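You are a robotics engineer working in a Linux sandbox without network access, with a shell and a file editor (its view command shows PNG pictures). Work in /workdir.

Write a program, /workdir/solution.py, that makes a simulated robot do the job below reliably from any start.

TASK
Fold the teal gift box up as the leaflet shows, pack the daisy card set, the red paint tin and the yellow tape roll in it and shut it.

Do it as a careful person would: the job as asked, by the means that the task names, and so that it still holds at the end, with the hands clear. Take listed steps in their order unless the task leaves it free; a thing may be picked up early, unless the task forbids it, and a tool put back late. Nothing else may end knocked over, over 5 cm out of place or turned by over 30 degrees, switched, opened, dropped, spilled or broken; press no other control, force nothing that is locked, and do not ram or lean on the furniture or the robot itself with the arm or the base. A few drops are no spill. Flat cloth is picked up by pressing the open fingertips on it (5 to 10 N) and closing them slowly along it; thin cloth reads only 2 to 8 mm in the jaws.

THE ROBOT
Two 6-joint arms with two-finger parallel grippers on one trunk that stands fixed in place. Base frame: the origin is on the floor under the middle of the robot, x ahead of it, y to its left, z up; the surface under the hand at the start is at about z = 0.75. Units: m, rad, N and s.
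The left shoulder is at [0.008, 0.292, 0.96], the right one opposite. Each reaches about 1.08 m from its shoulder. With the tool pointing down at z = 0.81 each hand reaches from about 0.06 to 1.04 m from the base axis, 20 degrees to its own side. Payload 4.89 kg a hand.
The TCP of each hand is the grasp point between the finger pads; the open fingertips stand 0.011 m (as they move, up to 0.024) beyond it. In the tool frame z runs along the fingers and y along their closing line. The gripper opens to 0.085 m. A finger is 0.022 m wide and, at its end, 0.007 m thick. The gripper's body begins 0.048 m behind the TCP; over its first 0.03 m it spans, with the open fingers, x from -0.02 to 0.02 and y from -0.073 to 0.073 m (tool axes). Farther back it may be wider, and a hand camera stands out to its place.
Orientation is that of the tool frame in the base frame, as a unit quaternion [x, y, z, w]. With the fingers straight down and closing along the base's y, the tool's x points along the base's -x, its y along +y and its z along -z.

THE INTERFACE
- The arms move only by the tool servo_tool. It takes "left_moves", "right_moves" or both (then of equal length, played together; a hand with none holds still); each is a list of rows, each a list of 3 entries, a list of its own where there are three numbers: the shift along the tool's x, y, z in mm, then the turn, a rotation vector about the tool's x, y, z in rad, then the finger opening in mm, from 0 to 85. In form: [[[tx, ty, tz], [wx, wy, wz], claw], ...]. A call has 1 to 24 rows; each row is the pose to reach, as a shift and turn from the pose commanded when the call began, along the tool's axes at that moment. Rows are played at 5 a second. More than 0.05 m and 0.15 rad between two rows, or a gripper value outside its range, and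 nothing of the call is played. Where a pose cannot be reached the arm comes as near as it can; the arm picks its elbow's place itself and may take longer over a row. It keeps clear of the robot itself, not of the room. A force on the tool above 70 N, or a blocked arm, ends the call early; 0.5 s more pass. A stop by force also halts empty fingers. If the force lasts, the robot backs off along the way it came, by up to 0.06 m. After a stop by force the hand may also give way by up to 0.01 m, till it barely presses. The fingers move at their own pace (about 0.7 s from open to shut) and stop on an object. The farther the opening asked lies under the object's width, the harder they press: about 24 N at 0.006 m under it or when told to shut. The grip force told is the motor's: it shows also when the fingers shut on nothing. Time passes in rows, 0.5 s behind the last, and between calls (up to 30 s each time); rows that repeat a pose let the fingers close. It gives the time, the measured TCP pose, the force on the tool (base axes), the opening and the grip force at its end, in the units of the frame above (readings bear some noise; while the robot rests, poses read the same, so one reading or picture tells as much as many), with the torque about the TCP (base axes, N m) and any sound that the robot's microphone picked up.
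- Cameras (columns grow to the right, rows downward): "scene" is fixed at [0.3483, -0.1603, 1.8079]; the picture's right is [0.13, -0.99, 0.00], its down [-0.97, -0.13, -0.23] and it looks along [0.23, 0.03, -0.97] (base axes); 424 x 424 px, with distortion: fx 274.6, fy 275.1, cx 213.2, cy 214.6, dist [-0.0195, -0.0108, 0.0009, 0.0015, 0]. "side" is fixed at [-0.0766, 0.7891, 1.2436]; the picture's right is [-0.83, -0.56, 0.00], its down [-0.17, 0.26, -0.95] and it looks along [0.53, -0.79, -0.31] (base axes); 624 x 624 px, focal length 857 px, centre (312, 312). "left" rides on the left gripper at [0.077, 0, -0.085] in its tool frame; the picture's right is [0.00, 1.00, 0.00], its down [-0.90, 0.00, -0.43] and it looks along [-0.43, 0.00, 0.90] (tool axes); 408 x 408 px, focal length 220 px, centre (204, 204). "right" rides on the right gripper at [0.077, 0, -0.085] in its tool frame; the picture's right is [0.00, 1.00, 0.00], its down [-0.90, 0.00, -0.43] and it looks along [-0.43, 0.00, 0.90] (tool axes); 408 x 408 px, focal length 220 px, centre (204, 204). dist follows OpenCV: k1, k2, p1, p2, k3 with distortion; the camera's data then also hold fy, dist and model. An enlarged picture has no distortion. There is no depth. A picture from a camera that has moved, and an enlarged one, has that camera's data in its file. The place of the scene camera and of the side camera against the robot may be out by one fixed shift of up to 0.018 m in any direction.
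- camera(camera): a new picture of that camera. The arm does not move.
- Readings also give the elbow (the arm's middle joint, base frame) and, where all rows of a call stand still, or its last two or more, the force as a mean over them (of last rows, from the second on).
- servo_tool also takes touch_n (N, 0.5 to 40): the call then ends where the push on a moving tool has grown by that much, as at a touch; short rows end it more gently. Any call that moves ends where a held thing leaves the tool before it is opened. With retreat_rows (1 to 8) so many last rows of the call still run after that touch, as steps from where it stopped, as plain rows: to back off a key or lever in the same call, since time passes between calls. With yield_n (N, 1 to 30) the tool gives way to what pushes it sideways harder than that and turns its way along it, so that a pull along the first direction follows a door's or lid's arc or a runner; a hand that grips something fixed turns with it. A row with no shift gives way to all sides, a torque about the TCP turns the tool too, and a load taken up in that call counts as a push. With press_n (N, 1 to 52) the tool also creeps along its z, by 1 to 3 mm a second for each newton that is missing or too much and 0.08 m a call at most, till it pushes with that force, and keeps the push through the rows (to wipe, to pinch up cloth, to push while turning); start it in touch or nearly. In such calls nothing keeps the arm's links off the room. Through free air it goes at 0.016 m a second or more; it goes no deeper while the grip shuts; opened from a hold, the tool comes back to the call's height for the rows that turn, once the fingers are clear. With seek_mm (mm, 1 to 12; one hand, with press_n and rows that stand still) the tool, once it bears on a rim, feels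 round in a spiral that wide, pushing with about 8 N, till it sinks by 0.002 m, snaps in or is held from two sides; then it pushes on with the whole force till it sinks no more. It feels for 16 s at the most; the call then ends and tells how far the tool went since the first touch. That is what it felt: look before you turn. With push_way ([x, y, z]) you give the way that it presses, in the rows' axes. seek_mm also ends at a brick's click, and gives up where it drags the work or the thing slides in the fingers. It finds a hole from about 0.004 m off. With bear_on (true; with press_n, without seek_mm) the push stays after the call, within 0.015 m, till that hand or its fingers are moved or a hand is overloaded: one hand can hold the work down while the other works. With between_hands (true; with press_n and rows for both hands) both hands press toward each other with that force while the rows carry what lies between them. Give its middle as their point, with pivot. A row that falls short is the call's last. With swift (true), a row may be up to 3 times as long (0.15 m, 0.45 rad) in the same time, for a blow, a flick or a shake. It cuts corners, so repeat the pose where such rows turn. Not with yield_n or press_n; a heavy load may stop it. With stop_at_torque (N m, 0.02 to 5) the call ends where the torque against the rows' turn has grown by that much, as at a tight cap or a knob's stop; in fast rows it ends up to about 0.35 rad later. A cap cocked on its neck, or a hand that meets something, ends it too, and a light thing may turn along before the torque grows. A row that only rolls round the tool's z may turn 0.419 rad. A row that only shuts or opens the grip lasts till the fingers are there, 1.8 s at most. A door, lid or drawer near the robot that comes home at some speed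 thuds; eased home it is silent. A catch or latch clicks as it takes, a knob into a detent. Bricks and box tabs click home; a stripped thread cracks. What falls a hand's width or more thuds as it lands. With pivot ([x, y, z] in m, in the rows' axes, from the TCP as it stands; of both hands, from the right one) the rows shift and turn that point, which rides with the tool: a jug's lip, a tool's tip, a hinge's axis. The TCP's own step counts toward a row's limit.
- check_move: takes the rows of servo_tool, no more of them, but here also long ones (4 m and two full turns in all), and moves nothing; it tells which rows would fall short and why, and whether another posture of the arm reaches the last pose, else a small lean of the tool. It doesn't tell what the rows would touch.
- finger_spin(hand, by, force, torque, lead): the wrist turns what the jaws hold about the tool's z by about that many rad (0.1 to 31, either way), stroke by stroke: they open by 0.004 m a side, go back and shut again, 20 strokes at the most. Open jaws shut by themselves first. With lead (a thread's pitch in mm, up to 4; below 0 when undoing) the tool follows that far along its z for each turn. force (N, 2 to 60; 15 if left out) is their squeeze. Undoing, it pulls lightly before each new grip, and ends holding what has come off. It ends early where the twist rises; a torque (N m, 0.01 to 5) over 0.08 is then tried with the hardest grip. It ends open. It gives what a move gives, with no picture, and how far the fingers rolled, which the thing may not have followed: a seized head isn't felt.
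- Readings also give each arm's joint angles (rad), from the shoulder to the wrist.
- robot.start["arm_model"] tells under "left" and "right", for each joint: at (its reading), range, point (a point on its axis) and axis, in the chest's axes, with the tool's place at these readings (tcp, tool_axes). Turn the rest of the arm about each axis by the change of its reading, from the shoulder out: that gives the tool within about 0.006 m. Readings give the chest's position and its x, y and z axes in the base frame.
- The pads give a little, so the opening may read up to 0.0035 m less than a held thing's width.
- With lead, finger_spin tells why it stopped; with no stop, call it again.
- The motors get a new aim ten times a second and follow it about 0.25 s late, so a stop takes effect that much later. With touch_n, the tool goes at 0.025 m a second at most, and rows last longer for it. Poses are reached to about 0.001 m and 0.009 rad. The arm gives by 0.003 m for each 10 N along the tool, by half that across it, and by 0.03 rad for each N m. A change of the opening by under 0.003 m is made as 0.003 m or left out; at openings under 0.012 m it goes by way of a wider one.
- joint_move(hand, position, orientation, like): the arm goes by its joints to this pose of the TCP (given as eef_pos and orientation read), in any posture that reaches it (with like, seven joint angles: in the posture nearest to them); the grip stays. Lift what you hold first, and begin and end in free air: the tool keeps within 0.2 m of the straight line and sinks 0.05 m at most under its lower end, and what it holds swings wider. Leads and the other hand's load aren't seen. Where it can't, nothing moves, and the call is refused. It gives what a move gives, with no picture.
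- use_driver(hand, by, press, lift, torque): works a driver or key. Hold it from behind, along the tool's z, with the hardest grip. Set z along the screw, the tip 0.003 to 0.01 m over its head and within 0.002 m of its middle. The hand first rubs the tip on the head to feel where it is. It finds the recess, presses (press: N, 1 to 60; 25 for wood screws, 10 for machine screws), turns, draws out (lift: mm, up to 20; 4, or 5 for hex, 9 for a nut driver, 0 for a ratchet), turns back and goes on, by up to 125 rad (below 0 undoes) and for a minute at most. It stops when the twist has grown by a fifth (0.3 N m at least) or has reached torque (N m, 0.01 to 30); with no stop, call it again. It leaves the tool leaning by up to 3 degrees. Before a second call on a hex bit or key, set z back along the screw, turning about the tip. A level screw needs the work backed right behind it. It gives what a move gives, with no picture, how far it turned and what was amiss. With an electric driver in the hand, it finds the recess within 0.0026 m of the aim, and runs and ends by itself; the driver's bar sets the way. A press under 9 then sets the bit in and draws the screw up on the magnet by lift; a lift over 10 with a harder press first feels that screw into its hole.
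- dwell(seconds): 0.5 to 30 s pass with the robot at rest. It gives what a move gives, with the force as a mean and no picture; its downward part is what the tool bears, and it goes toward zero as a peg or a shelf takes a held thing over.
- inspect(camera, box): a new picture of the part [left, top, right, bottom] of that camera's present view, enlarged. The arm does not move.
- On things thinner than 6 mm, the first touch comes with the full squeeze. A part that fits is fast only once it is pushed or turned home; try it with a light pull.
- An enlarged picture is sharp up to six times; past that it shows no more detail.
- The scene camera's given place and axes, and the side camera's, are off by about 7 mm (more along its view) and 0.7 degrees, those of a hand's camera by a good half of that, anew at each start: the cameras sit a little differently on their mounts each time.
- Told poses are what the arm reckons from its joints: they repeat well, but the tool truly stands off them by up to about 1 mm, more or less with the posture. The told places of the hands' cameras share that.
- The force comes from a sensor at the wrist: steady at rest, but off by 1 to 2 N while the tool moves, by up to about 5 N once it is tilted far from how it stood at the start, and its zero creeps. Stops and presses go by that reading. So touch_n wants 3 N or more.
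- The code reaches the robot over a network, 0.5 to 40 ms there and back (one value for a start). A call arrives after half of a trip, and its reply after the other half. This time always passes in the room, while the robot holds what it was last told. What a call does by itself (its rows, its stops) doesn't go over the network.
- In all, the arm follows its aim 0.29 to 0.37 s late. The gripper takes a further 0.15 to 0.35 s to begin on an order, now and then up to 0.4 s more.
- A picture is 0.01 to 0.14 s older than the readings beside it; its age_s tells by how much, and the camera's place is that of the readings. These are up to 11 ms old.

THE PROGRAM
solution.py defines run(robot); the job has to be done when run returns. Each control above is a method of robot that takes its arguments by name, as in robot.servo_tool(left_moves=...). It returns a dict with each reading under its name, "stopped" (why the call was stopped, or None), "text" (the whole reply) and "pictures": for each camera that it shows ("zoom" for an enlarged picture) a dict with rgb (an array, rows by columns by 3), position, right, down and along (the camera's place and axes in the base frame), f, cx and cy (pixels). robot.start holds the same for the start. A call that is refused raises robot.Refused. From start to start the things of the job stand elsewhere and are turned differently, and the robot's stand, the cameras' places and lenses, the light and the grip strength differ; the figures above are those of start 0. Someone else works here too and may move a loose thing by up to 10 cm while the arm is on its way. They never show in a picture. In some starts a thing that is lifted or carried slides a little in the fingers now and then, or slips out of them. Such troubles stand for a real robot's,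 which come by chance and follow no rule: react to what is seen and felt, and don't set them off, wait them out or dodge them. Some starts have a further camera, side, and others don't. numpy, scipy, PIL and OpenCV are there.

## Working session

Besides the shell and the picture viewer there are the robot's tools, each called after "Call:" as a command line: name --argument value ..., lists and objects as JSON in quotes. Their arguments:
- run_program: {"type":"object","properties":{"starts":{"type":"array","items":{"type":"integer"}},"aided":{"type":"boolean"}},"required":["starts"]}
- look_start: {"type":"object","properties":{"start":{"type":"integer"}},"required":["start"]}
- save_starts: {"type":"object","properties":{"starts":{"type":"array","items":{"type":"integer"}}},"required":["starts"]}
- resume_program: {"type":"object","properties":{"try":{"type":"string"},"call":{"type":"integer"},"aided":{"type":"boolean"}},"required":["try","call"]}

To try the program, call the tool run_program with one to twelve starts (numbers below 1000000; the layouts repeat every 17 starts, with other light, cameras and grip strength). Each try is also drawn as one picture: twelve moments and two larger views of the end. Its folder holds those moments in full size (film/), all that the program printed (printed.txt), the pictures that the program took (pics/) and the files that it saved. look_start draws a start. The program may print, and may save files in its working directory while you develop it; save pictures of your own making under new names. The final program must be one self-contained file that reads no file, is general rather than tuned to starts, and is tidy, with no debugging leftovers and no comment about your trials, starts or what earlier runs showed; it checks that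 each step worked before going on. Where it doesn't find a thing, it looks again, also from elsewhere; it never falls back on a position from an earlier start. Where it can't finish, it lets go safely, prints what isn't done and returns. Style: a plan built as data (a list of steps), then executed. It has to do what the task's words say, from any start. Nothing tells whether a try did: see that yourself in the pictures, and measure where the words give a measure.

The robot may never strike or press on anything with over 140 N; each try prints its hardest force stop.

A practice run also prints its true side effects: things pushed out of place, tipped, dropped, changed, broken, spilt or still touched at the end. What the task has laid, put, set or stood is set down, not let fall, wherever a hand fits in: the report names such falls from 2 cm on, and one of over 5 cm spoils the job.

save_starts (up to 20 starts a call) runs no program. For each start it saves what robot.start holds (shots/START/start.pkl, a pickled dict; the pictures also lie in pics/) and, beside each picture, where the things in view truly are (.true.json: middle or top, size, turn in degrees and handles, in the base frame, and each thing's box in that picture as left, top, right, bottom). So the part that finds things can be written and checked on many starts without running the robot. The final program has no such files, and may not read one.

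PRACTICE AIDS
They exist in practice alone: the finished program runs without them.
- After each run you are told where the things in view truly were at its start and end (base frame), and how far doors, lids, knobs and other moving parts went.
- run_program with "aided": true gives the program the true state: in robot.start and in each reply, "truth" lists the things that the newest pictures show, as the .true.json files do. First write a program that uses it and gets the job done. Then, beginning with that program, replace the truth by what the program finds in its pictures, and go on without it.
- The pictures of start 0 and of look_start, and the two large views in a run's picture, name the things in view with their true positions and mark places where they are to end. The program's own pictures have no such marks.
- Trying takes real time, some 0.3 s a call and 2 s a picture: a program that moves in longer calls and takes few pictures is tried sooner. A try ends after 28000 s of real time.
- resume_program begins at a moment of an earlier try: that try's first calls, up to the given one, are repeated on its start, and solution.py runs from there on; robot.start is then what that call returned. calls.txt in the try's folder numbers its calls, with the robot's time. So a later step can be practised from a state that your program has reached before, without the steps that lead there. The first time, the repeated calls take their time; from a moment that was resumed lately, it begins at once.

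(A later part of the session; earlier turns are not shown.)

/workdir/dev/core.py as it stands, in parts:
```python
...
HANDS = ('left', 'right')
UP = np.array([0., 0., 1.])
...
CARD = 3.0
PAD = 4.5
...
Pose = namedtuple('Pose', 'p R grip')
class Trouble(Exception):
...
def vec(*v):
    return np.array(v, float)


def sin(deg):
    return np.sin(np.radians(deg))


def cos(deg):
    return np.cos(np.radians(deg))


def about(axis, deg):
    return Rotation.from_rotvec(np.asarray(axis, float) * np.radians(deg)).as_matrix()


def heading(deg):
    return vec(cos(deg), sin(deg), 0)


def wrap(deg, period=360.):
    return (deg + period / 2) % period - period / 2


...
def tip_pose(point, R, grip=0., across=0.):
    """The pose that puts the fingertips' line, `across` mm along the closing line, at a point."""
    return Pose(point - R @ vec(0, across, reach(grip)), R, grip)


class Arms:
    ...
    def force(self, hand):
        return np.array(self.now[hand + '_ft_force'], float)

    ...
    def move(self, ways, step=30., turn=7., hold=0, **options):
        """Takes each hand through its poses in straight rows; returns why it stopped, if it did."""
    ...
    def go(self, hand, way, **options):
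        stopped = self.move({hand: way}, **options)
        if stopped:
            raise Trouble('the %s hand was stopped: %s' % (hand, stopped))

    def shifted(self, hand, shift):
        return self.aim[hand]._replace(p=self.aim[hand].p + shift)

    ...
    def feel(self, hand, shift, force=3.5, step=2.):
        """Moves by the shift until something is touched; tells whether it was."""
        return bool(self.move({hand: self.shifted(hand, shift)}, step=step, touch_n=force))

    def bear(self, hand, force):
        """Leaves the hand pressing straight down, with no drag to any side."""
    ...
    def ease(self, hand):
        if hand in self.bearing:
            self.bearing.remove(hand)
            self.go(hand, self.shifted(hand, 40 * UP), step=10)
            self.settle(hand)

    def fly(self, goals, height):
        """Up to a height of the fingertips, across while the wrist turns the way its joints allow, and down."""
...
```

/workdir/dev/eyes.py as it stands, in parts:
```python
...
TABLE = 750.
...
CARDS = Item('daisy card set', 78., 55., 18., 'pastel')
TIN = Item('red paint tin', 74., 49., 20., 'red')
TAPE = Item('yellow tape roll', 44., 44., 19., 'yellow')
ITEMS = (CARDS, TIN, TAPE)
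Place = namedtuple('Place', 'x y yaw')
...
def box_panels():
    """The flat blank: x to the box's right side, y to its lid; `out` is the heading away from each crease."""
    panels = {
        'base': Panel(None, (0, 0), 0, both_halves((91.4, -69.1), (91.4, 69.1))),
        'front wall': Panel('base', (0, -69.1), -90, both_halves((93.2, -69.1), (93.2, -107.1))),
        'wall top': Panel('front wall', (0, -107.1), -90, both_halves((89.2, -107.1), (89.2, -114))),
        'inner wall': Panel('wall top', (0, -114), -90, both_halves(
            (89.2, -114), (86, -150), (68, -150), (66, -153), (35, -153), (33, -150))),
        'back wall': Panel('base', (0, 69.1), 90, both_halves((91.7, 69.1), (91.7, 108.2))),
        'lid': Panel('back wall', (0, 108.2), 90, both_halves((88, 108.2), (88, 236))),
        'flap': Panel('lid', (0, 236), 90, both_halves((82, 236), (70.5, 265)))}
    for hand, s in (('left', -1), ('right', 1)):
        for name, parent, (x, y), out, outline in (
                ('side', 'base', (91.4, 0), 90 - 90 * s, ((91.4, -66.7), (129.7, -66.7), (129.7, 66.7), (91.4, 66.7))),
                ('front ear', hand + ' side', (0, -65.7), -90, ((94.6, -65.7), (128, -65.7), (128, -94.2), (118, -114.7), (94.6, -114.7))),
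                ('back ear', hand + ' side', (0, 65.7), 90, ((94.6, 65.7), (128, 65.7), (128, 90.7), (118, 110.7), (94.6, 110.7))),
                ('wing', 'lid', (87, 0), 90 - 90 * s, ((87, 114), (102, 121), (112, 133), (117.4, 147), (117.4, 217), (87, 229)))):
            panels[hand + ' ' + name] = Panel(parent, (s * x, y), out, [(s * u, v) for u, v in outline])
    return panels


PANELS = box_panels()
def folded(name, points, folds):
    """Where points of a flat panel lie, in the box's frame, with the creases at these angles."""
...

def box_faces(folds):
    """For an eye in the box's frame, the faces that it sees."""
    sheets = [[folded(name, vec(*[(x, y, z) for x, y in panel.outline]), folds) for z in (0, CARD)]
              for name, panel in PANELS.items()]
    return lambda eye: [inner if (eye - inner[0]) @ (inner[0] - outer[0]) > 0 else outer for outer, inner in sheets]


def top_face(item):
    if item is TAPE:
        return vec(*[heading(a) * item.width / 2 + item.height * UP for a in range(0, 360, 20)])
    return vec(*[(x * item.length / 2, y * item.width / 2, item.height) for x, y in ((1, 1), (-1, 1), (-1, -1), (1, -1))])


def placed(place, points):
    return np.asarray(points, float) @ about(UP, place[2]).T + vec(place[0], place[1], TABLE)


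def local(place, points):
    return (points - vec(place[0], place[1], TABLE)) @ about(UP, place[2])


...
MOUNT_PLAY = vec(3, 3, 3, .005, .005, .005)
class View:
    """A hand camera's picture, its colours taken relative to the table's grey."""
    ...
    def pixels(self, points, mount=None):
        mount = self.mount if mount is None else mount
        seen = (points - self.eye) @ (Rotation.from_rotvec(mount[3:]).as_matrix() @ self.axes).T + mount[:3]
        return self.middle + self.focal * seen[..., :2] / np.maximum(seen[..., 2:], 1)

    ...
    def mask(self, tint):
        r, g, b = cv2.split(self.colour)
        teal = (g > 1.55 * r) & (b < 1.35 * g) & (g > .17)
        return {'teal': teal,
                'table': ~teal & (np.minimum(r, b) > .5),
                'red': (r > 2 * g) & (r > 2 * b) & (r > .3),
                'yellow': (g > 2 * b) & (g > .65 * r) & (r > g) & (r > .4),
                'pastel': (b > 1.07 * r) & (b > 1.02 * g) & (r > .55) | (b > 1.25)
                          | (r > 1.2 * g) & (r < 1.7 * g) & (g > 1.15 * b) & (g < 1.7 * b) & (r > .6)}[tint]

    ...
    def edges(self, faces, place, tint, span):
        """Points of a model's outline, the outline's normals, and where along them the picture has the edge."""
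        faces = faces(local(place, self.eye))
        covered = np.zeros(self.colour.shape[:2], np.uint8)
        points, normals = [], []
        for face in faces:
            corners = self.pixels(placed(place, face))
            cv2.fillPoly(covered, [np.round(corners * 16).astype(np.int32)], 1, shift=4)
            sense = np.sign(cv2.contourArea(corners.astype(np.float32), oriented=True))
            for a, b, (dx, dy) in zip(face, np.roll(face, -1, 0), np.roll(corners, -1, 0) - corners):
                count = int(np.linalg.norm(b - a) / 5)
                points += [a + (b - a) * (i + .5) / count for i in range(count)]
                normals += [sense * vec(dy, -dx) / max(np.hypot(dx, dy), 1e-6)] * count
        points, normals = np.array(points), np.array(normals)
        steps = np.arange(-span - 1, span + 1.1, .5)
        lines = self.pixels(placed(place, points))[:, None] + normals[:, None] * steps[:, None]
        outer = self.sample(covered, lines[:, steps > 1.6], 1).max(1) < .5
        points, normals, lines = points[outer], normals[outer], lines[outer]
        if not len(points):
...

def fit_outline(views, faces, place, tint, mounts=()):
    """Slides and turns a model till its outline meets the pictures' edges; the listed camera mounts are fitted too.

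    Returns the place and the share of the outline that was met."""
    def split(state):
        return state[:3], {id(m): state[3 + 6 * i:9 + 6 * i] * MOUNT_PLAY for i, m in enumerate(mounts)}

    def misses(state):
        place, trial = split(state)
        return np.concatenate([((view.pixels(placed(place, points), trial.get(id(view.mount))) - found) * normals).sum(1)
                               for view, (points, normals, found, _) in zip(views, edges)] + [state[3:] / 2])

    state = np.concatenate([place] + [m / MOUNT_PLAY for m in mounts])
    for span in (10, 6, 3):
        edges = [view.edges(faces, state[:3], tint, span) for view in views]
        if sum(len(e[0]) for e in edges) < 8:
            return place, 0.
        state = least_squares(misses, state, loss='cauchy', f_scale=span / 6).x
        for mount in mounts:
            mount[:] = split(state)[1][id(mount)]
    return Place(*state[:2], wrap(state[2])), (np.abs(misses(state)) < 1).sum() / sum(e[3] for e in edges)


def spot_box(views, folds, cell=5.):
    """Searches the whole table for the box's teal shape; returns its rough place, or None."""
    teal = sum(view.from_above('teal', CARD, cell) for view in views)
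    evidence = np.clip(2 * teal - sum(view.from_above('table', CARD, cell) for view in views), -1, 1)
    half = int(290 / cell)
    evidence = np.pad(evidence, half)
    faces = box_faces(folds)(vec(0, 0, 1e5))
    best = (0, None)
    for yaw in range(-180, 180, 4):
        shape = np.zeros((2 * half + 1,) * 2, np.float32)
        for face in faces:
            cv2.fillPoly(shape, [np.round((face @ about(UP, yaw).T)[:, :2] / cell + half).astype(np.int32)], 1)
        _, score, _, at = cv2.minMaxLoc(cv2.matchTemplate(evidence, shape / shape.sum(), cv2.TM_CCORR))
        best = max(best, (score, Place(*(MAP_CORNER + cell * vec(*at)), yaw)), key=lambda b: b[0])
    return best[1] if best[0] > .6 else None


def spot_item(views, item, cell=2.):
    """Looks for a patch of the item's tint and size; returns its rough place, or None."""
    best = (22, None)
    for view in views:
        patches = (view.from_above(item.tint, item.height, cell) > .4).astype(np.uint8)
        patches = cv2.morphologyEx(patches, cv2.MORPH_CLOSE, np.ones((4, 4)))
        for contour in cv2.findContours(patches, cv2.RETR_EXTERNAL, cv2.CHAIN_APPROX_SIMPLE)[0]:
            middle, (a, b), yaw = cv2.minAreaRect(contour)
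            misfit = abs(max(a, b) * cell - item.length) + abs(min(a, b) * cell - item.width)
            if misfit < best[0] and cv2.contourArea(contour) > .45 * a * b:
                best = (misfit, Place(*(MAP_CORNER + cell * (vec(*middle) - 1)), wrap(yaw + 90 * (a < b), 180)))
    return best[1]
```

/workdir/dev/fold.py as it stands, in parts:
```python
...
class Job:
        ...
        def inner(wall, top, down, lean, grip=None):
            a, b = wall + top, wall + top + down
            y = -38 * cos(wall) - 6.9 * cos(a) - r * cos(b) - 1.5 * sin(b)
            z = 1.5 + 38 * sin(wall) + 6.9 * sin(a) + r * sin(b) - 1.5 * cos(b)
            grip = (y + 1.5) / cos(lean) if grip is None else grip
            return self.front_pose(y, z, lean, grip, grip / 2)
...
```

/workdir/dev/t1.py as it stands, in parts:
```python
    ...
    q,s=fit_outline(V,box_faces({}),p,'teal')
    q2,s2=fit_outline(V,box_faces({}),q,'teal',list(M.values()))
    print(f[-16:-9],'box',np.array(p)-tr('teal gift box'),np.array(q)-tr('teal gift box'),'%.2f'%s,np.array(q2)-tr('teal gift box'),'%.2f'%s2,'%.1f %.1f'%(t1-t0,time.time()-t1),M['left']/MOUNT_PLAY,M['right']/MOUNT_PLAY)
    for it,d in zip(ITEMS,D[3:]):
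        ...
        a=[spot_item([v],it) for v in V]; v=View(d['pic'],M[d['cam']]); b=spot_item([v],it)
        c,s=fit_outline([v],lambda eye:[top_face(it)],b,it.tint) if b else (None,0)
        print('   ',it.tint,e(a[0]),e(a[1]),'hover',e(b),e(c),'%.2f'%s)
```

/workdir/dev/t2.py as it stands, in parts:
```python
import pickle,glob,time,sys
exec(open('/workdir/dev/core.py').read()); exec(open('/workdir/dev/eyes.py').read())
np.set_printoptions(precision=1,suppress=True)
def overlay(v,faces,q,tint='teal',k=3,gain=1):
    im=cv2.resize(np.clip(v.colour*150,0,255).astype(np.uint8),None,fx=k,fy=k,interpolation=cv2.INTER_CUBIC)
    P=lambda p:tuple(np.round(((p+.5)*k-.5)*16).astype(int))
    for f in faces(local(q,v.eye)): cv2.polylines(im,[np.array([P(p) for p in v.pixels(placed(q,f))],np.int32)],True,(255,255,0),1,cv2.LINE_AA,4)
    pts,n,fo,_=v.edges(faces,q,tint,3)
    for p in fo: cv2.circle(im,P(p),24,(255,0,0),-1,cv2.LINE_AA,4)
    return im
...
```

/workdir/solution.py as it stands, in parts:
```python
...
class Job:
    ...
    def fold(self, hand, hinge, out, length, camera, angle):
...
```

```bash
cd /workdir && python3 - <<'EOF'
s=open('dev/eyes.py').read()
s=s.replace("((87, 114), (102, 121), (112, 133), (117.4, 147),","((87, 114), (101.5, 121.5), (110.5, 134), (117.4, 149),")
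i=s.index('def box_faces'); j=s.index('def placed')
s=s[:i]+'''def box_faces(folds, loose=()):
    """For an eye in the box's frame, the faces that it sees, and whether each is firmly placed."""
    sheets = [[folded(name, vec(*[(x, y, z) for x, y in panel.outline]), folds) for z in (0, CARD)] + [name not in loose]
              for name, panel in PANELS.items()]
    return lambda eye: [(inner if (eye - inner[0]) @ (inner[0] - outer[0]) > 0 else outer, firm) for outer, inner, firm in sheets]


def footprint(item):
    if item is TAPE:
        return vec(*[heading(a) * item.width / 2 for a in range(0, 360, 20)])
    return vec(*[(x * item.length / 2, y * item.width / 2, 0) for x, y in ((1, 1), (-1, 1), (-1, -1), (1, -1))])


def item_faces(item, floor):
    """The faces that show the item's tint: its top, and but for the card set's also its sides."""
    foot = footprint(item) + floor * UP
    top = foot + item.height * UP
    sides = [vec(foot[i - 1], foot[i], top[i], top[i - 1]) for i in range(len(foot) * (item is not CARDS))]
    return lambda eye: [(face, True) for face in [top] + sides]


'''+s[j:]
s=s.replace("""        for face in faces:
            corners = self.pixels(placed(place, face))""","""        for face, firm in faces:
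            corners = self.pixels(placed(place, face))""")
s=s.replace("count = int(np.linalg.norm(b - a) / 5)","count = int(np.linalg.norm(b - a) / 5) * firm")
s=s.replace("        for face in faces:\n            cv2.fillPoly(shape","        for face, _ in faces:\n            cv2.fillPoly(shape")
i=s.index('def fit_outline'); j=s.index('def spot_box')
s=s[:i]+'''def fit_outline(views, faces, place, tint, mounts=()):
    """Slides and turns a model till its outline meets the pictures' edges; the listed camera mounts are fitted too.

    Returns the place and the share of the outline that was met."""
    def trial_mounts(state):
        return {id(m): state[4 + 6 * i:10 + 6 * i] * MOUNT_PLAY for i, m in enumerate(mounts)}

    def misses(state):
        trial = trial_mounts(state)
        return np.concatenate([((view.pixels(placed(state, points), trial.get(id(view.mount))) - found) * normals).sum(1)
                               for view, (points, normals, found, _) in zip(views, edges)]) + state[3]

    def cost(state):
        miss = misses(state) * 6 / span
        return np.r_[np.sign(miss) * np.sqrt(np.log1p(miss ** 2)), 3 * state[3], 1.5 * state[4:], (state[:3] - place) / 50]

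    state = np.concatenate([place, [0]] + [m / MOUNT_PLAY for m in mounts])
    for span in (10, 6, 3):
        edges = [view.edges(faces, state, tint, span) for view in views]
        if sum(len(e[0]) for e in edges) < 8:
            return place, 0.
        state = least_squares(cost, state).x
        for mount in mounts:
            mount[:] = trial_mounts(state)[id(mount)]
    return Place(*state[:2], wrap(state[2])), (np.abs(misses(state)) < 1.2).sum() / sum(e[3] for e in edges)


'''+s[j:]
s=s.replace("'red': (r > 2 * g) & (r > 2 * b) & (r > .3),","'red': (r > 1.5 * g) & (r > 1.5 * b) & (g < 1.25 * b) & (r > .3),")
s=s.replace("'yellow': (g > 2 * b) & (g > .65 * r) & (r > g) & (r > .4),","'yellow': (g > 1.6 * b) & (g > .72 * r) & (r > g) & (r > .4),")
s=s.replace("cv2.contourArea(contour) > .45 * a * b","cv2.contourArea(cv2.convexHull(contour)) > .7 * a * b")
s=s.replace("np.ones((4, 4))","np.ones((5, 5))").replace("cell * (vec(*middle) - 1))","cell * vec(*middle))")
s=s.replace("best = (22, None)","best = (28, None)")
open('dev/eyes.py','w').write(s)
t=open('dev/t1.py').read()
t=t.replace("q2,s2=fit_outline(V,box_faces({}),q,'teal',list(M.values()))","q2,s2=q,s").replace("lambda eye:[top_face(it)]","item_faces(it,0)")
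t=t.replace(",np.array(q2)-tr('teal gift box'),'%.2f'%s2","").replace(",M['left']/MOUNT_PLAY,M['right']/MOUNT_PLAY","")
open('dev/t1.py','w').write(t)
t=open('dev/t2.py').read().replace("for f in faces(local","for f,_ in faces(local"); open('dev/t2.py','w').write(t)
EOF
python3 dev/t1.py
```

```text
start18 box [ 2. -3.  1.] [ 3.6 -1.1 -0.2] 0.58 0.1 0.1
    pastel [-7.1  0.2  0.8] [ 1.7 -7.5 -2.7] hover [-1.6 -7.6  0.5] [-1.9 -7.6  0.3] 0.88
    red [-8.8  3.8  0.8] [ -1.8 -15.6  -2.6] hover [ 5.3 -7.3  0.8] [ 6.5 -3.7  0.3] 0.75
    yellow [ -7.   6. -23.] [ -2.5  -8.5 -68. ] hover [ -7.   0. -23.] [ -7.2  -1.4 -18.5] 0.95
start23 box [-3.  5.  0.] [-3.6  2.7  0.1] 0.86 0.1 0.1
    pastel [-2.  -1.4 -3.7] [-8.6  9.4  0.7] hover [ 0.2  0.2 -1.5] [ 0.1 -0.  -0.7] 0.92
    red [-5.  1. -0.] [-2.  -1.9 -0.9] hover [-0.2  0.4 -1.3] [ 1.9 -0.3 -0.6] 0.77
    yellow [ -7.   7. -24.] [ -2.5  -0.5 -69. ] hover [  1.   1. -24.] [  1.3   0.1 -16.9] 0.92
start25 box [-5.  1.  2.] [-2.9 -2.6  0.1] 0.56 0.1 0.1
    pastel [ -3.   0. -90.] [ 0. -2.  0.] hover [-4.  3.  0.] [-3.9  3.3 -0.1] 0.90
    red [-6.4 10.1  0.1] [ -1.7 -10.8  -1.9] hover [-4.4 -5.2  0.5] [-1.3 -4.8 -0.6] 0.78
    yellow [ 4. 24. 79.] [ 3.7 -0.2 -2.9] hover [-3.5 -5.5 34. ] [-2.4 -5.  28.3] 0.88
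start33 box [ 3. -6. -1.] [3.8 2.  0.9] 0.57 0.1 0.1
    pastel [-0.3 -5.3 -1.2] [ 6.2 -2.  -1.8] hover [6.1 5.8 1.2] [ 6.2  5.  -0.3] 0.92
    red [-0.6 -6.5  0.6] None hover [5.5 3.  1. ] [5.6 4.  0.1] 0.75
    yellow [ -1.   3. -68.] [ 9.9 -1.2  8. ] hover [ 4. -5. 22.] [ 5.9 -6.  20.4] 0.93
start46 box [-2. -3. -1.] [ 3.3 -2.5 -0. ] 0.85 0.1 0.1
    pastel [ 2.  -2.   1.6] [ 8.5 -7.4 -9.7] hover [1.4 2.9 0.3] [0.8 2.5 0.3] 0.92
    red [ 2.  -0.3  0.5] [  0.  -19.   17.6] hover [2.5 2.3 0.2] [4.2 0.8 0.2] 0.76
    yellow [  0.   3. -18.] [  5.2  -0.2 -74.3] hover [ -1.   0. -18.] [ -0.8  -0.8 -14.4] 0.90
start55 box [ 0. -3.  1.] [ 2.1  2.4 -0.3] 0.66 0.1 0.1
    pastel [-1.7  0.  -2.1] [  6.  -11.9 -85.7] hover [-1.8  0.6  0.4] [-1.8  0.9 -0.3] 0.94
    red [-0.4  0.8  0.6] [ 0.2 -7.4  0.6] hover [-1.6  1.2  0.6] [-1.8 -0.7  0.6] 0.99
    yellow [ -1.4   1.2 -20.6] [ 7.6 -2.2 32.6] hover [ 2. -2.  6.] [ 1.2 -0.7  5.9] 0.95
```

```bash
cd /workdir && python3 - <<'EOF'
s=open('dev/eyes.py').read()
i=s.index('def item_faces'); j=s.index('def placed')
s=s[:i]+'''def item_faces(item, floor):
    return lambda eye: [(footprint(item) + (floor + item.height) * UP, True)]


'''+s[j:]
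open('dev/eyes.py','w').write(s)
EOF
cat > dev/job.py <<'EOF'


# ---------------------------------------------------------------- the job

HOME = Place(575., 45., 0.)
MIDDLE = vec(0, 50, 0)
OWN_SIDE = {'left': 90., 'right': -90.}
SHOULDER = {'left': vec(8, 292), 'right': vec(8, -292)}
STANDBY = {'left': vec(500, 420, 970), 'right': vec(460, -400, 1000)}
LOOKOUTS = ({'left': (600, 150), 'right': (600, -330)}, {'left': (520, 520), 'right': (480, -150)},
            {'left': (720, 0), 'right': (430, -520)})
PARKING = {'left': ((430, 470), (430, 580), (540, 580), (430, 690)),
           'right': ((450, -480), (340, -520), (450, -600), (340, -630))}
PACKING = {CARDS: Place(-43, 2, 90), TIN: Place(35, 27, 0), TAPE: Place(38, -26, 90)}
DRAG_POINTS = (((0, -130), (0, 245)), ((-112, 0), (112, 0)), ((-110, -88), (100, 180)), ((110, -88), (-100, 180)))
LID = ('back wall', 'lid', 'flap', 'left wing', 'right wing')
SIDE = {'left': -1, 'right': 1}


def other(hand):
    return 'left' if hand == 'right' else 'right'


def distance(a, b):
    return np.hypot(a[0] - b[0], a[1] - b[1])


class Job:
    def __init__(self, robot):
        self.robot = robot
        self.arms = Arms(robot)
        self.mounts = {h: np.zeros(6) for h in HANDS}
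        self.box, self.folds, self.items = None, {}, {}
        self.anchor = {}

    def at(self, x, y, z=0.):
        """A point of the box's frame in the base frame."""
        return placed(self.box, (x, y, z))

    def way(self, angle):
        return heading(self.box.yaw + angle)

    def attitude(self, camera, lean=0., toward=0.):
        return attitude(self.box.yaw + camera, lean, self.box.yaw + toward)

    # ------------------------------------------------------------ looking

    def view(self, hand):
        self.arms.go(hand, self.arms.aim[hand])
        rows, columns = self.robot.start['pictures'][hand]['rgb'].shape[:2]
        reply = self.robot.inspect(camera=hand, box=[0, 0, columns, rows])
        return View(reply['pictures']['zoom'], self.mounts[hand])

    def stand_by(self, *hands):
        goals = {h: tip_pose(STANDBY[h], attitude(180)) for h in hands if distance(self.arms.tip(h), STANDBY[h]) > 30}
        if goals:
            self.arms.fly(goals, 930 if self.folds.get('back wall') else 850)

    def survey(self, items=ITEMS):
        """Looks over the table from high up, and from further places for whatever is still missing."""
        views = []
        for lookout in LOOKOUTS:
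            self.arms.fly({h: Pose(vec(*lookout[h], 1200), attitude(OWN_SIDE[h]), 85) for h in HANDS}, 1100)
            views += [self.view(h) for h in HANDS]
            found = {item: spot_item(views, item) for item in items}
            rough = spot_box(views, self.folds)
            if rough and all(found.values()):
                self.items.update(found)
                self.box = fit_outline(views, self.model(), rough, 'teal')[0]
                return
        raise Trouble('not seen anywhere: ' + ', '.join([i.name for i in items if not found[i]] + ['the box'] * (not rough)))

    def model(self):
        return box_faces(self.folds, LID if 0 < self.folds.get('back wall', 0) < 80 else ())

    def overlook(self, hand, turn=0., shift=0., height=250.):
        if other(hand) not in self.arms.bearing:
            self.stand_by(other(hand))
        side = OWN_SIDE[hand] + turn
        front = 0 if self.folds.get('front wall') else 25
        over = self.at(0, front, height) + heading(side) * (100 + shift)
        self.arms.fly({hand: Pose(over, attitude(side), 85)}, TABLE + height - 60)
        return self.view(hand)

    def locate(self, hand):
        """Finds the box's exact place; returns the picture."""
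        self.follow()
        for _ in range(2):
            view = self.overlook(hand)
            for guess in (lambda: self.box, lambda: spot_box([view], self.folds) or self.box):
                place, share = fit_outline([view], self.model(), guess(), 'teal')
                if share > .45:
                    self.box = place
                    return view
            self.survey(())
        raise Trouble('the box does not have the shape that it should have by now')

    def calibrate(self):
        """The flat blank, seen from opposite sides and two heights, tells how each camera sits on its hand."""
        views = [self.overlook(h, *spot) for h in HANDS[::-1] for spot in ((0, 0, 250), (180, -30, 250), (180, -110, 120))]
        for _ in range(2):
            self.box, share = fit_outline(views, self.model(), self.box, 'teal', list(self.mounts.values()))
        return share > .6

    # ------------------------------------------------------------ the three things

    def hand_for(self, place):
        return 'left' if distance(place, SHOULDER['left']) < 900 and place.y > -280 else 'right'

    @staticmethod
    def grasp(hand, item, place, floor, room=0., any_way=True):
        """Fingers across the item's width, the camera as near as may be toward the hand's own shoulder."""
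        back = np.degrees(np.arctan2(*(SHOULDER[hand] - place[:2])[::-1]))
        camera = back if item is TAPE and any_way else back + wrap(place.yaw - back, 180)
        return tip_pose(placed(place, (0, 0, floor + 5)), attitude(camera), item.width)._replace(grip=min(85, item.width + room))

    def floor_at(self, place):
        return CARD if (np.abs(local(self.box, placed(place, (0, 0, 0)))[:2]) < (90, 68)).all() else 0.

    def see(self, view, item):
        rough = spot_item([view], item)
        if rough:
            place, share = fit_outline([view], item_faces(item, self.floor_at(rough)), rough, item.tint)
            self.items[item] = place if share > .4 else rough
        return rough is not None

    def pick(self, item):
        """Takes an item wherever it lies now and lifts it a little; returns the hand."""
        A = self.arms
        for _ in range(6):
            place = self.items[item]
            hand = self.hand_for(place)
            self.stand_by(other(hand))
            hover = self.grasp(hand, item, place, 140, 85)
            A.fly({hand: hover}, 930 if self.folds else 870)
            if not self.see(self.view(hand), item):
                self.survey([item])
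            elif distance(self.items[item], place) < 25:
                floor = self.floor_at(place)
                grasp = self.grasp(hand, item, self.items[item], floor, 8 if floor else 28, not floor)
                A.go(hand, grasp._replace(p=grasp.p + 40 * UP))
                if not A.move({hand: grasp}, step=6, touch_n=8):
                    A.grip(hand, item.width - 4)
                    A.go(hand, A.shifted(hand, 50 * UP), step=15, hold=1)
                    if self.holds(hand, item):
                        return hand
                    A.go(hand, grasp._replace(grip=A.aim[hand].grip), step=6, touch_n=8)
                A.grip(hand, grasp.grip)
        raise Trouble('the %s could not be picked up' % item.name)

    def holds(self, hand, item):
        return self.arms.now[hand + '_grip_force'] > 8 and abs(self.arms.pose(hand).grip - item.width + 1) < 4

    def carry(self, hand, item, place, height):
        """Carries low, so that an item that slips does not fall far; tells whether it is still held."""
        A = self.arms
        goal = self.grasp(hand, item, place, height, -4, False)
        A.fly({hand: goal}, TABLE + height)
        return self.holds(hand, item)

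    def set_down(self, hand, item, place, floor):
        """Lowers till the item stands and lets go; tells whether it stood at the expected level."""
        A = self.arms
        goal = self.grasp(hand, item, place, floor, -4, False)
        if not A.move({hand: goal._replace(p=goal.p + 30 * UP)}, step=15):
            A.move({hand: goal._replace(p=goal.p - 8 * UP)}, step=4, touch_n=4)
        level = A.pose(hand).p[2] - goal.p[2]
        A.grip(hand, item.width + 6)
        A.go(hand, A.shifted(hand, 55 * UP), step=15)
        self.items[item] = place
        return level < 12

    def drag_path(self):
        start, end = self.at(*MIDDLE), placed(HOME, MIDDLE)
        return [start, vec(min(start[0], end[0]), end[1], TABLE), end]

    def in_the_way(self, place):
        """Whether a thing there would be met by the blank on its way, or by the hands that fold it."""
        path = self.drag_path()
        middles = np.concatenate([np.linspace(a, b, 20) for a, b in zip(path, path[1:])])
        beyond = np.abs((placed(place, (0, 0, 0)) - middles) @ about(UP, self.box.yaw))[:, :2] - (130, 215)
        gap = np.linalg.norm(np.maximum(beyond, 0), axis=1)
        return distance(place, path[-1]) < 340 or gap.min() < min(gap[0] - 3, 70) or gap[0] == 0

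    def park(self, item):
        for _ in range(4):
            if not self.in_the_way(self.items[item]):
                return True
            hand = self.pick(item)
            free = [s for s in (Place(*s, 0) for s in PARKING[hand])
                    if all(distance(s, p) > 95 for i, p in self.items.items() if i is not item)]
            spot = min(free, key=self.in_the_way)
            if self.carry(hand, item, spot, 45):
                self.set_down(hand, item, spot, 0)
        return False

    def pack(self, item):
        A = self.arms
        hand = self.pick(item)
        if local(self.box, A.tip(hand))[1] > 60:
            if not self.carry(hand, item, Place(*self.at(-165, 0)[:2], self.items[item].yaw), 70):
                return
        berth = lambda: Place(*self.at(*PACKING[item][:2])[:2], self.box.yaw + PACKING[item].yaw)
        if self.carry(hand, item, berth(), 70):
            self.set_down(hand, item, berth(), CARD)

    def packed(self, item):
        view = self.locate('left')
        if not self.see(view, item):
            return False
        x, y, _ = local(self.box, placed(self.items[item], footprint(item))).T
        return np.abs(x).max() < 83 and -54 < y.min() and y.max() < 62

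    # ------------------------------------------------------------ bringing the blank

    def drag(self):
        A = self.arms
        path = self.drag_path()
        self.stand_by('right')
        A.fly({'left': tip_pose(path[0] + 11 * UP, attitude(180))}, 850)
        A.feel('left', -14 * UP)
        A.go('left', A.shifted('left', -5 * UP))
        A.go('left', [A.shifted('left', p - path[0]) for p in path[1:]], step=14)
        A.go('left', A.shifted('left', 30 * UP))

    def swivel(self):
        """Turns the blank toward its working heading under one fingertip of each hand."""
        A = self.arms
        options = []
        for pair in DRAG_POINTS:
            for left, right in (pair, pair[::-1]):
                line = self.at(*left) - self.at(*right)
                off = wrap(np.degrees(np.arctan2(line[1], line[0])) - 90)
                if abs(off) < 55:
                    turn = np.clip(wrap(HOME.yaw - self.box.yaw), -55 - off, 55 - off)
                    options.append((round(abs(turn)) - abs(off + turn / 2) / 100, turn, left, right))
        _, turn, *points = max(options)
        start, end = self.at(*MIDDLE), placed(HOME, MIDDLE)

        def pose(point, part, z):
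            p = start + part * (end - start) + about(UP, self.box.yaw + part * turn) @ (vec(*point, z) - MIDDLE)
            return tip_pose(p, attitude(180 + turn * (part - .5)))

        A.fly({h: pose(p, 0, 10) for h, p in zip(HANDS, points)}, 830)
        level = {}
        for hand in HANDS:
            A.feel(hand, -14 * UP)
            level[hand] = A.tip(hand)[2] - TABLE - 5
        parts = np.linspace(0, 1, 2 + int(abs(turn) / 4))
        A.move({h: [pose(p, part, level[h]) for part in parts] for h, p in zip(HANDS, points)}, step=14)
        A.move({h: A.shifted(h, 30 * UP) for h in HANDS})
        self.box = Place(*(end - about(UP, self.box.yaw + turn) @ MIDDLE)[:2], self.box.yaw + turn)

    def bring(self):
        for _ in range(7):
            off = placed(HOME, MIDDLE) - self.at(*MIDDLE)
            if np.linalg.norm(off) < 12 and abs(wrap(self.box.yaw - HOME.yaw)) < 4:
                return True
            if np.linalg.norm(off) > 60:
                self.drag()
                self.box = Place(*(self.box[:2] + off[:2]), self.box.yaw)
            else:
                self.swivel()
            self.locate('left')
        return False
EOF
cat > dev/fold.py <<'EOF'

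    # ------------------------------------------------------------ the tray

    def follow(self):
        """The box creeps together with the finger that holds it down."""
        for hand in self.arms.bearing:
            tip = self.arms.tip(hand)
            self.box = Place(*(self.box[:2] + (tip - self.anchor[hand])[:2]), self.box.yaw)
            self.anchor[hand] = tip

    def press(self, hand, pose, force):
        A = self.arms
        A.fly({hand: pose._replace(p=pose.p + 12 * UP)}, 850)
        if not A.feel(hand, -17 * UP):
            raise Trouble('the holding hand did not meet the card')
        A.bear(hand, force)
        self.anchor[hand] = A.tip(hand)

    def pin(self, hand, y):
        self.press(hand, tip_pose(self.at(0, y, 4), self.attitude(OWN_SIDE[hand], 30, OWN_SIDE[hand])), 40)

    def hold(self, hand, y):
        """Has this hand hold the box's floor down, unless it does so already."""
        if hand not in self.arms.bearing:
            self.locate(hand)
            self.pin(hand, y)
            self.locate(other(hand))

    def prise(self, hand, hinge, out, length, camera, angle=48, depth=6.):
        """Lifts a flat flap by friction on its cut edge, far enough that it stays off the table."""
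        A = self.arms
        u, R = self.way(out), self.attitude(camera)
        face = -PAD * np.sign(R[:, 1] @ u)

        def pose(r, a, z, shift=0.):
            return tip_pose(self.at(*hinge) + (r * cos(a) + shift) * u + (z + r * sin(a)) * UP, R, 0, face)

        A.fly({hand: pose(length + 12, 0, 5)}, 830)
        zero = A.force(hand)
        for _ in range(8):
            A.go(hand, [pose(length + 12, 0, 5), pose(length + 7, 0, -.7)], step=8)
            if not A.feel(hand, -15 * u, force=5):
                break
            shift = (A.tip(hand, face) - self.at(*hinge)) @ u - 1 - length
            lifted = lambda a, z: pose(length - depth - min(a / 20, 1), a, z, shift)
            A.go(hand, [lifted(0, -1.5)] * 3 + [lifted(a, 0) for a in np.linspace(8, angle, 6)], hold=1)
            load = np.linalg.norm(A.force(hand) - zero)
            note('bite', shift, load)
            A.go(hand, pose(length + 14, angle - 20, 4), step=12)
            self.follow()
            if load > 3.5:
                break

    def scoop_pose(self, hinge, out, camera, r, a, lean, grip):
        """The lower finger of the open hand under a flap that stands at this angle."""
        u, R = self.way(out), self.attitude(camera, lean, out)
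        p = self.at(*hinge, CARD / 2) + (r * cos(a) + CARD / 2 * sin(a)) * u + (r * sin(a) - CARD / 2 * cos(a)) * UP
        p[2] = max(p[2], TABLE + 4.5 * (a < 90))
        return tip_pose(p, R, grip, grip / 2 * np.sign(R[:, 1] @ u))

    def fold_side(self, side):
        """Card springs back by about half, so the side goes nearly flat onto the floor to stand upright after."""
        A = self.arms
        self.hold('right', -20)
        hinge, out = (91.4 * SIDE[side], 20), 90 - 90 * SIDE[side]
        pose = lambda r, a: self.scoop_pose(hinge, out, 90, r, a, np.clip((180 - a) / 2, 8, 40), 40)
        self.prise('left', hinge, out, 38.4, 90)
        A.go('left', [pose(52, 25), pose(46, 0)])
        way = [pose(32.4, 0)] + [pose(32.4 + max(0, a - 130) / 15, a) for a in np.linspace(15, 176, 18)]
        A.go('left', way + [way[-1]._replace(p=way[-1].p - 7 * UP)], step=8, hold=2)
        note('folded', A.force('left'))
        A.go('left', [pose(32.4, a) for a in np.linspace(161, 75, 6)] + [pose(53, 60)], step=12)
        self.follow()
        self.folds[side + ' side'] = 85

    def fold_ear(self, side, end):
        """One finger sweeps the ear round and pinches it to its side, which the other finger backs."""
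        A = self.arms
        hand, sense = ('left', 1) if end == 'back' else ('right', -1)
        self.hold(other(hand), -20 if end == 'back' else 35)
        along, inward, R = self.way(90 * sense), -SIDE[side] * self.way(0), self.attitude(90 * sense)
        root = self.at(91.4 * SIDE[side], 65.7 * sense, 15)

        def pose(a, grip=None, gap=0., lift=0.):
            off = max(11 * abs(sin(a)) + max(4.5 * cos(a), 0), 7 * abs(sin(a)) + 11.5 * cos(a)) + CARD / 2 + gap
            deep = 27 * sin(a) - off * cos(a)
            grip = grip or deep + 1
            return tip_pose(root + (27 * cos(a) + off * sin(a)) * along + (deep - grip / 2) * inward + lift * UP, R, grip)

        A.fly({hand: pose(-55, 45, 5, 45)}, 830)
        A.go(hand, pose(-55, 45, 5), step=15)
        A.go(hand, [pose(a, 45) for a in np.linspace(-55, 115, 13)] + [pose(115)] * 2
             + [pose(a) for a in np.linspace(125, 153, 5)], step=10, hold=3)
        note('ear', A.force(hand), A.pose(hand).grip, A.now[hand + '_grip_force'])
        A.go(hand, [pose(a, 45) for a in (153, 135, 110, 85)] + [pose(70, 45, 4), pose(70, 45, 4, 45)], step=20)
        self.folds['%s %s ear' % (side, end)] = 90

    def square(self, side):
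        """Folding the ears pushes a side outward; this sets it upright again."""
        self.hold('left', 35)
        pose = lambda x: tip_pose(self.at(SIDE[side] * x, -45, 28), self.attitude(180))
        self.arms.fly({'right': pose(122)}, 830)
        self.arms.go('right', pose(102), step=8, hold=1)
        self.arms.go('right', pose(122), step=12)

    def front_pose(self, y, z, lean, grip, across=0.):
        """A pose by its fingertips' place, inward from the front wall's crease and up from the table."""
        return tip_pose(self.at(0, -69.1 + y, z), self.attitude(180, lean, -90), grip, across)

    def raise_front(self):
        """Stands the front wall up and breaks the inner wall's crease, which pushing alone would leave straight."""
        A = self.arms
        self.hold('left', 35)
        self.prise('right', (0, -69.1), -90, 80.9, 180, angle=42, depth=4.5)
        outer = lambda y, z, lean: self.front_pose(y, z, lean, 50, -25)

        def pinched(wall, inner, grip=0):
            return self.front_pose(-45 * cos(wall) - 4 * cos(inner), 1.5 + 45 * sin(wall) + 4 * sin(inner), 90 - inner, grip)

        A.go('right', [outer(-95, 30, 45), outer(-88, 5, 45), outer(-55, 6, 45)], step=15)
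        A.go('right', [outer(-50 * cos(a), 1.5 + 50 * sin(a), min(45, 90 - a)) for a in np.linspace(10, 80, 8)], step=10, hold=1)
        A.go('right', [pinched(80, 80, 14), pinched(80, 80)], step=5, hold=5)
        caught = A.pose('right').grip > CARD / 2
        note('front pinch', A.pose('right').grip)
        if caught:
            A.go('right', [pinched(a, 110 - a * 3 / 8) for a in np.linspace(80, 0, 11)], step=8, hold=2)
            A.go('right', [pinched(a, 105 + a / 5) for a in np.linspace(0, 48, 5)] + [pinched(40, 90)], step=10)
        A.grip('right', 36)
        A.go('right', A.shifted('right', 50 * UP), step=15)
        self.follow()
        return caught

    def roll_front(self):
        """Rolls the inner wall over the ears, pinches it to the front wall and presses till its tabs click."""
        A = self.arms
        self.hold('left', 35)

        def inner(wall, top, down, lean, grip=None):
            a, b = wall + top, wall + top + down
            y = -38 * cos(wall) - 6.9 * cos(a) - 29 * cos(b) - 1.5 * sin(b)
            z = 1.5 + 38 * sin(wall) + 6.9 * sin(a) + 29 * sin(b) - 1.5 * cos(b)
            grip = grip or (y + 1.5) / cos(lean)
            return self.front_pose(y, z, lean, grip, grip / 2)

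        A.fly({'right': self.front_pose(-75, 90, 20, 45, 22.5)}, 840)
        A.go('right', self.front_pose(-68, 48, 32, 45, 22.5), step=20)
        A.go('right', [inner(*a, 32, 45) for a in ((30, 8, 50), (45, 10, 53), (60, 12, 57), (75, 15, 62), (86, 20, 66))], step=8, hold=1)
        for top, down, lean in ((40, 70, 24), (55, 80, 17), (62, 92, 12), (62, 104, 6), (62, 118, 0)):
            A.go('right', inner(90, top, down, lean), step=3, hold=1)
        A.grip('right', 0)
        note('rolled', A.pose('right').grip, A.force('right'), snap=True)
        self.follow()
        R = self.attitude(90, 25, 25)
        A.fly({'left': tip_pose(self.at(68, -65, 62), R)}, 830)
        A.feel('left', -22 * UP)
        A.move({'left': A.aim['left']}, hold=8, press_n=50, bear_on=True, push_way=(R.T @ -UP).tolist())
        for _ in range(3):
            note('pressed', A.pose('right').grip, A.force('left'), A.tip('left') - self.at(0, 0), snap=True)
            A.go('right', A.shifted('right', 1.2 * self.way(-90))._replace(grip=13), hold=5)
            locked = 'click' in A.now['text'] or A.tip('left')[2] < TABLE + 40.5
            note('opened', A.pose('right').grip, A.force('left'), A.tip('left') - self.at(0, 0), snap=True)
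            if locked:
                break
            A.go('right', A.shifted('right', -1.2 * self.way(-90))._replace(grip=0), hold=5)
        A.grip('right', 30)
        A.move({h: A.shifted(h, 60 * UP) for h in HANDS}, step=12)
        if locked:
            self.folds.update({name: 90 for name in PANELS if name not in LID})
        return locked
EOF
cat > dev/lid.py <<'EOF'

    # ------------------------------------------------------------ the lid

    def on_lid(self, slope, point, R, grip, resting=False):
        """A pose given in the frame of the raised lid: x across, y away from the back wall's crease, z to its inside."""
        turned, lies = (about(UP, self.box.yaw) @ about((1, 0, 0), a) for a in (slope, 43 if resting else slope))
        return tip_pose(self.at(0, 69.1, 1.5) + lies @ point, turned @ R, grip)

    def raise_back(self):
        """One hand tips the tray back, which lets the other get a finger under the lid and swing it up."""
        A = self.arms
        self.locate('right')

        def pinch(tilt, grip):
            T = about(UP, self.box.yaw) @ about((1, 0, 0), tilt)
            return tip_pose(self.at(0, -70.6) + T @ vec(0, 5, 18), T @ attitude(180), grip)

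        scoop = lambda r, a: self.scoop_pose((0, 69.1), 90, 180, r, a, min(45, 90 - a), 50)
        A.fly({'right': pinch(0, 36), 'left': scoop(225, 0)}, 850)
        A.grip('right', 0)
        A.go('right', pinch(7, 0), turn=3, hold=1)
        A.go('left', scoop(178, 0), step=15)
        A.go('right', [pinch(1, 0), pinch(1, 36)], turn=3, hold=3)
        self.pin('right', 10)
        A.go('left', [scoop(176 - a / 5, a) for a in np.linspace(5, 98, 14)], hold=1)
        note('back up', A.force('left'), snap=True)
        A.go('left', [scoop(160, a) for a in np.linspace(90, 40, 6)] + [scoop(230, 40)])
        self.folds['back wall'] = 40

    def lid_flap(self, name):
        """A point of the crease, its axis, the way out from it and how the hand comes at it, in the lid's frame."""
        if name == 'flap':
            return vec(0, 167, 0), vec(1, 0, 0), vec(0, 1, 0), attitude(180, 90, 90)
        side = SIDE[name.split()[0]]
        return vec(87 * side, 139, 0), vec(0, -side, 0), vec(side, 0, 0), about(UP, -20 * side) @ attitude(180, 90, 90)

    def bend(self, name, angle):
        """Pinches a wing or the flap and turns it about its crease."""
        A = self.arms
        self.hold('right', 10)
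        root, axis, out, R = self.lid_flap(name)
        r, slopes = (5, (60, 35)) if name == 'flap' else (20, (62, 62))

        def pose(a, grip, away=0., resting=False):
            T = about(axis, a)
            return self.on_lid(np.interp(a, (35, angle), slopes), root + T @ out * (r + away), T @ R, grip, resting)

        A.fly({'left': pose(0, 76, 45, True)}, 930)
        A.go('left', [pose(0, 76, 3, True), pose(0, 24)], step=12)
        A.grip('left', 0)
        A.go('left', [pose(a, 0) for a in np.linspace(0, angle, 16)], turn=8.4, hold=1)
        caught = A.pose('left').grip > CARD / 2
        note('bent', A.pose('left').grip, snap=True)
        rest = .52 * angle
        A.go('left', [pose(a, 0) for a in np.linspace(angle, rest, 8)], turn=8.4)
        A.go('left', pose(rest, 26), hold=3)
        A.go('left', pose(rest, 26, 45), step=15)
        self.folds[name] = rest
        return caught

    def squeeze(self, name):
        """Presses a bent wing flat onto the lid, so that it springs back to a right angle."""
        A = self.arms
        self.hold('right', 10)
        root, axis, out, R = self.lid_flap(name)

        def pose(a, spare=0., away=0., resting=False):
            cant = min(60, (180 - a) / 2)
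            T = about(axis, -cant)
            touch = about(axis, a) @ (23 * out - CARD / 2 * UP)
            grip = (touch[2] + CARD / 2) / cos(cant)
            middle = touch + T @ (10 * out - (grip - spare * (not resting)) / 2 * UP) + away * out
            return self.on_lid(70, root + middle, T @ R, max(0, grip + spare), resting)

        A.fly({'left': pose(44, 48, 45, True)}, 930)
        A.go('left', [pose(44, 48, 0, True), pose(44, 30), pose(44, 2)], step=12, hold=1)
        A.go('left', [pose(a) for a in np.linspace(55, 100, 5)], step=6, hold=1)
        A.go('left', [pose(a) for a in np.linspace(110, 160, 6)] + [pose(172), pose(172)._replace(grip=0)], step=6, hold=3)
        doubled = 1.5 * CARD < A.pose('left').grip < 3 * CARD
        note('squeezed', A.pose('left').grip, snap=True)
        A.go('left', [pose(a, 4) for a in (150, 125, 100)] + [pose(85, 40, 5, True), pose(85, 40, 45, True)], step=12)
        self.folds[name] = 94
        return doubled

    def lid_pose(self, wall, lid, along, press=0.):
        """One finger on the lid's outside and the other behind the back wall, with the two at these slopes."""
        y = 69.1 + 39.1 * cos(wall) + along * cos(lid) + (CARD / 2 - press) * sin(lid)
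        z = 1.5 + 39.1 * sin(wall) + along * sin(lid) - (CARD / 2 - press) * cos(lid)
        return tip_pose(self.at(0, y, z), self.attitude(180, min(192 - lid, 38), 90), 55, -27.5 - PAD * (lid < 150))

    def flap_pose(self, lid, flap, press=0.):
        """Closed fingertips on the flap's outside."""
        a = lid + flap
        y = 69.1 + 127.8 * cos(lid) + 16 * cos(a) + (CARD / 2 - press) * sin(a)
        z = 40.6 + 127.8 * sin(lid) + 16 * sin(a) - (CARD / 2 - press) * cos(a)
        return tip_pose(self.at(0, y, z), self.attitude(180, 65, -90), 0, PAD * (a > 245))

    def shut(self):
        """The flap's own spring against the inner wall keeps the lid shut, so it is bent no further than needed."""
        A = self.arms
        self.locate('left')
        before = lambda y, z: self.front_pose(y, z, 65, 0)
        A.fly({'left': self.lid_pose(30, 30, 175)}, 930)
        self.press('right', self.front_pose(8, 40, 30, 0), 25)
        A.go('left', [self.lid_pose(30, 30, 116)] + [self.lid_pose(min(a - 4, 91), a, np.interp(a, (100, 135), (116, 60)))
                                                     for a in np.linspace(45, 135, 9)], step=20, hold=1)
        self.follow()
        A.ease('right')
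        A.go('right', before(-46, 75), step=15)
        A.go('left', [self.lid_pose(90, a, 55) for a in (143, 152, 162)], step=8, hold=2)
        note('162', A.force('left'), snap=True)
        A.go('right', [self.flap_pose(162, 50, -12), self.flap_pose(162, 50)], step=12)
        A.go('right', [self.flap_pose(162, a, (a - 50) / 10) for a in np.linspace(60, 91, 5)], step=4, hold=1)
        note('tucked', A.force('left'), A.force('right'), snap=True)
        A.move({'left': [self.lid_pose(90, a, 55, 2) for a in (166, 169)] + [self.lid_pose(90, 172, 55, 3)],
                'right': [self.flap_pose(a, 91, 4) for a in (166, 169)]}, step=2, hold=1)
        note('172', A.force('left'), A.force('right'), snap=True)
        A.go('right', before(-41, 70), step=6)
        A.go('left', self.lid_pose(90, 180, 55, 4), step=2, hold=2)
        note('home', A.force('left'), A.tip('left', -27.5) - self.at(0, 0), snap=True)
        A.go('left', [A.shifted('left', 4 * self.way(90)), A.shifted('left', 4 * self.way(90) + 60 * UP)], step=6)
        self.folds.update({'back wall': 87, 'lid': 93, 'flap': 86})
EOF
```

```text
(no output)
```

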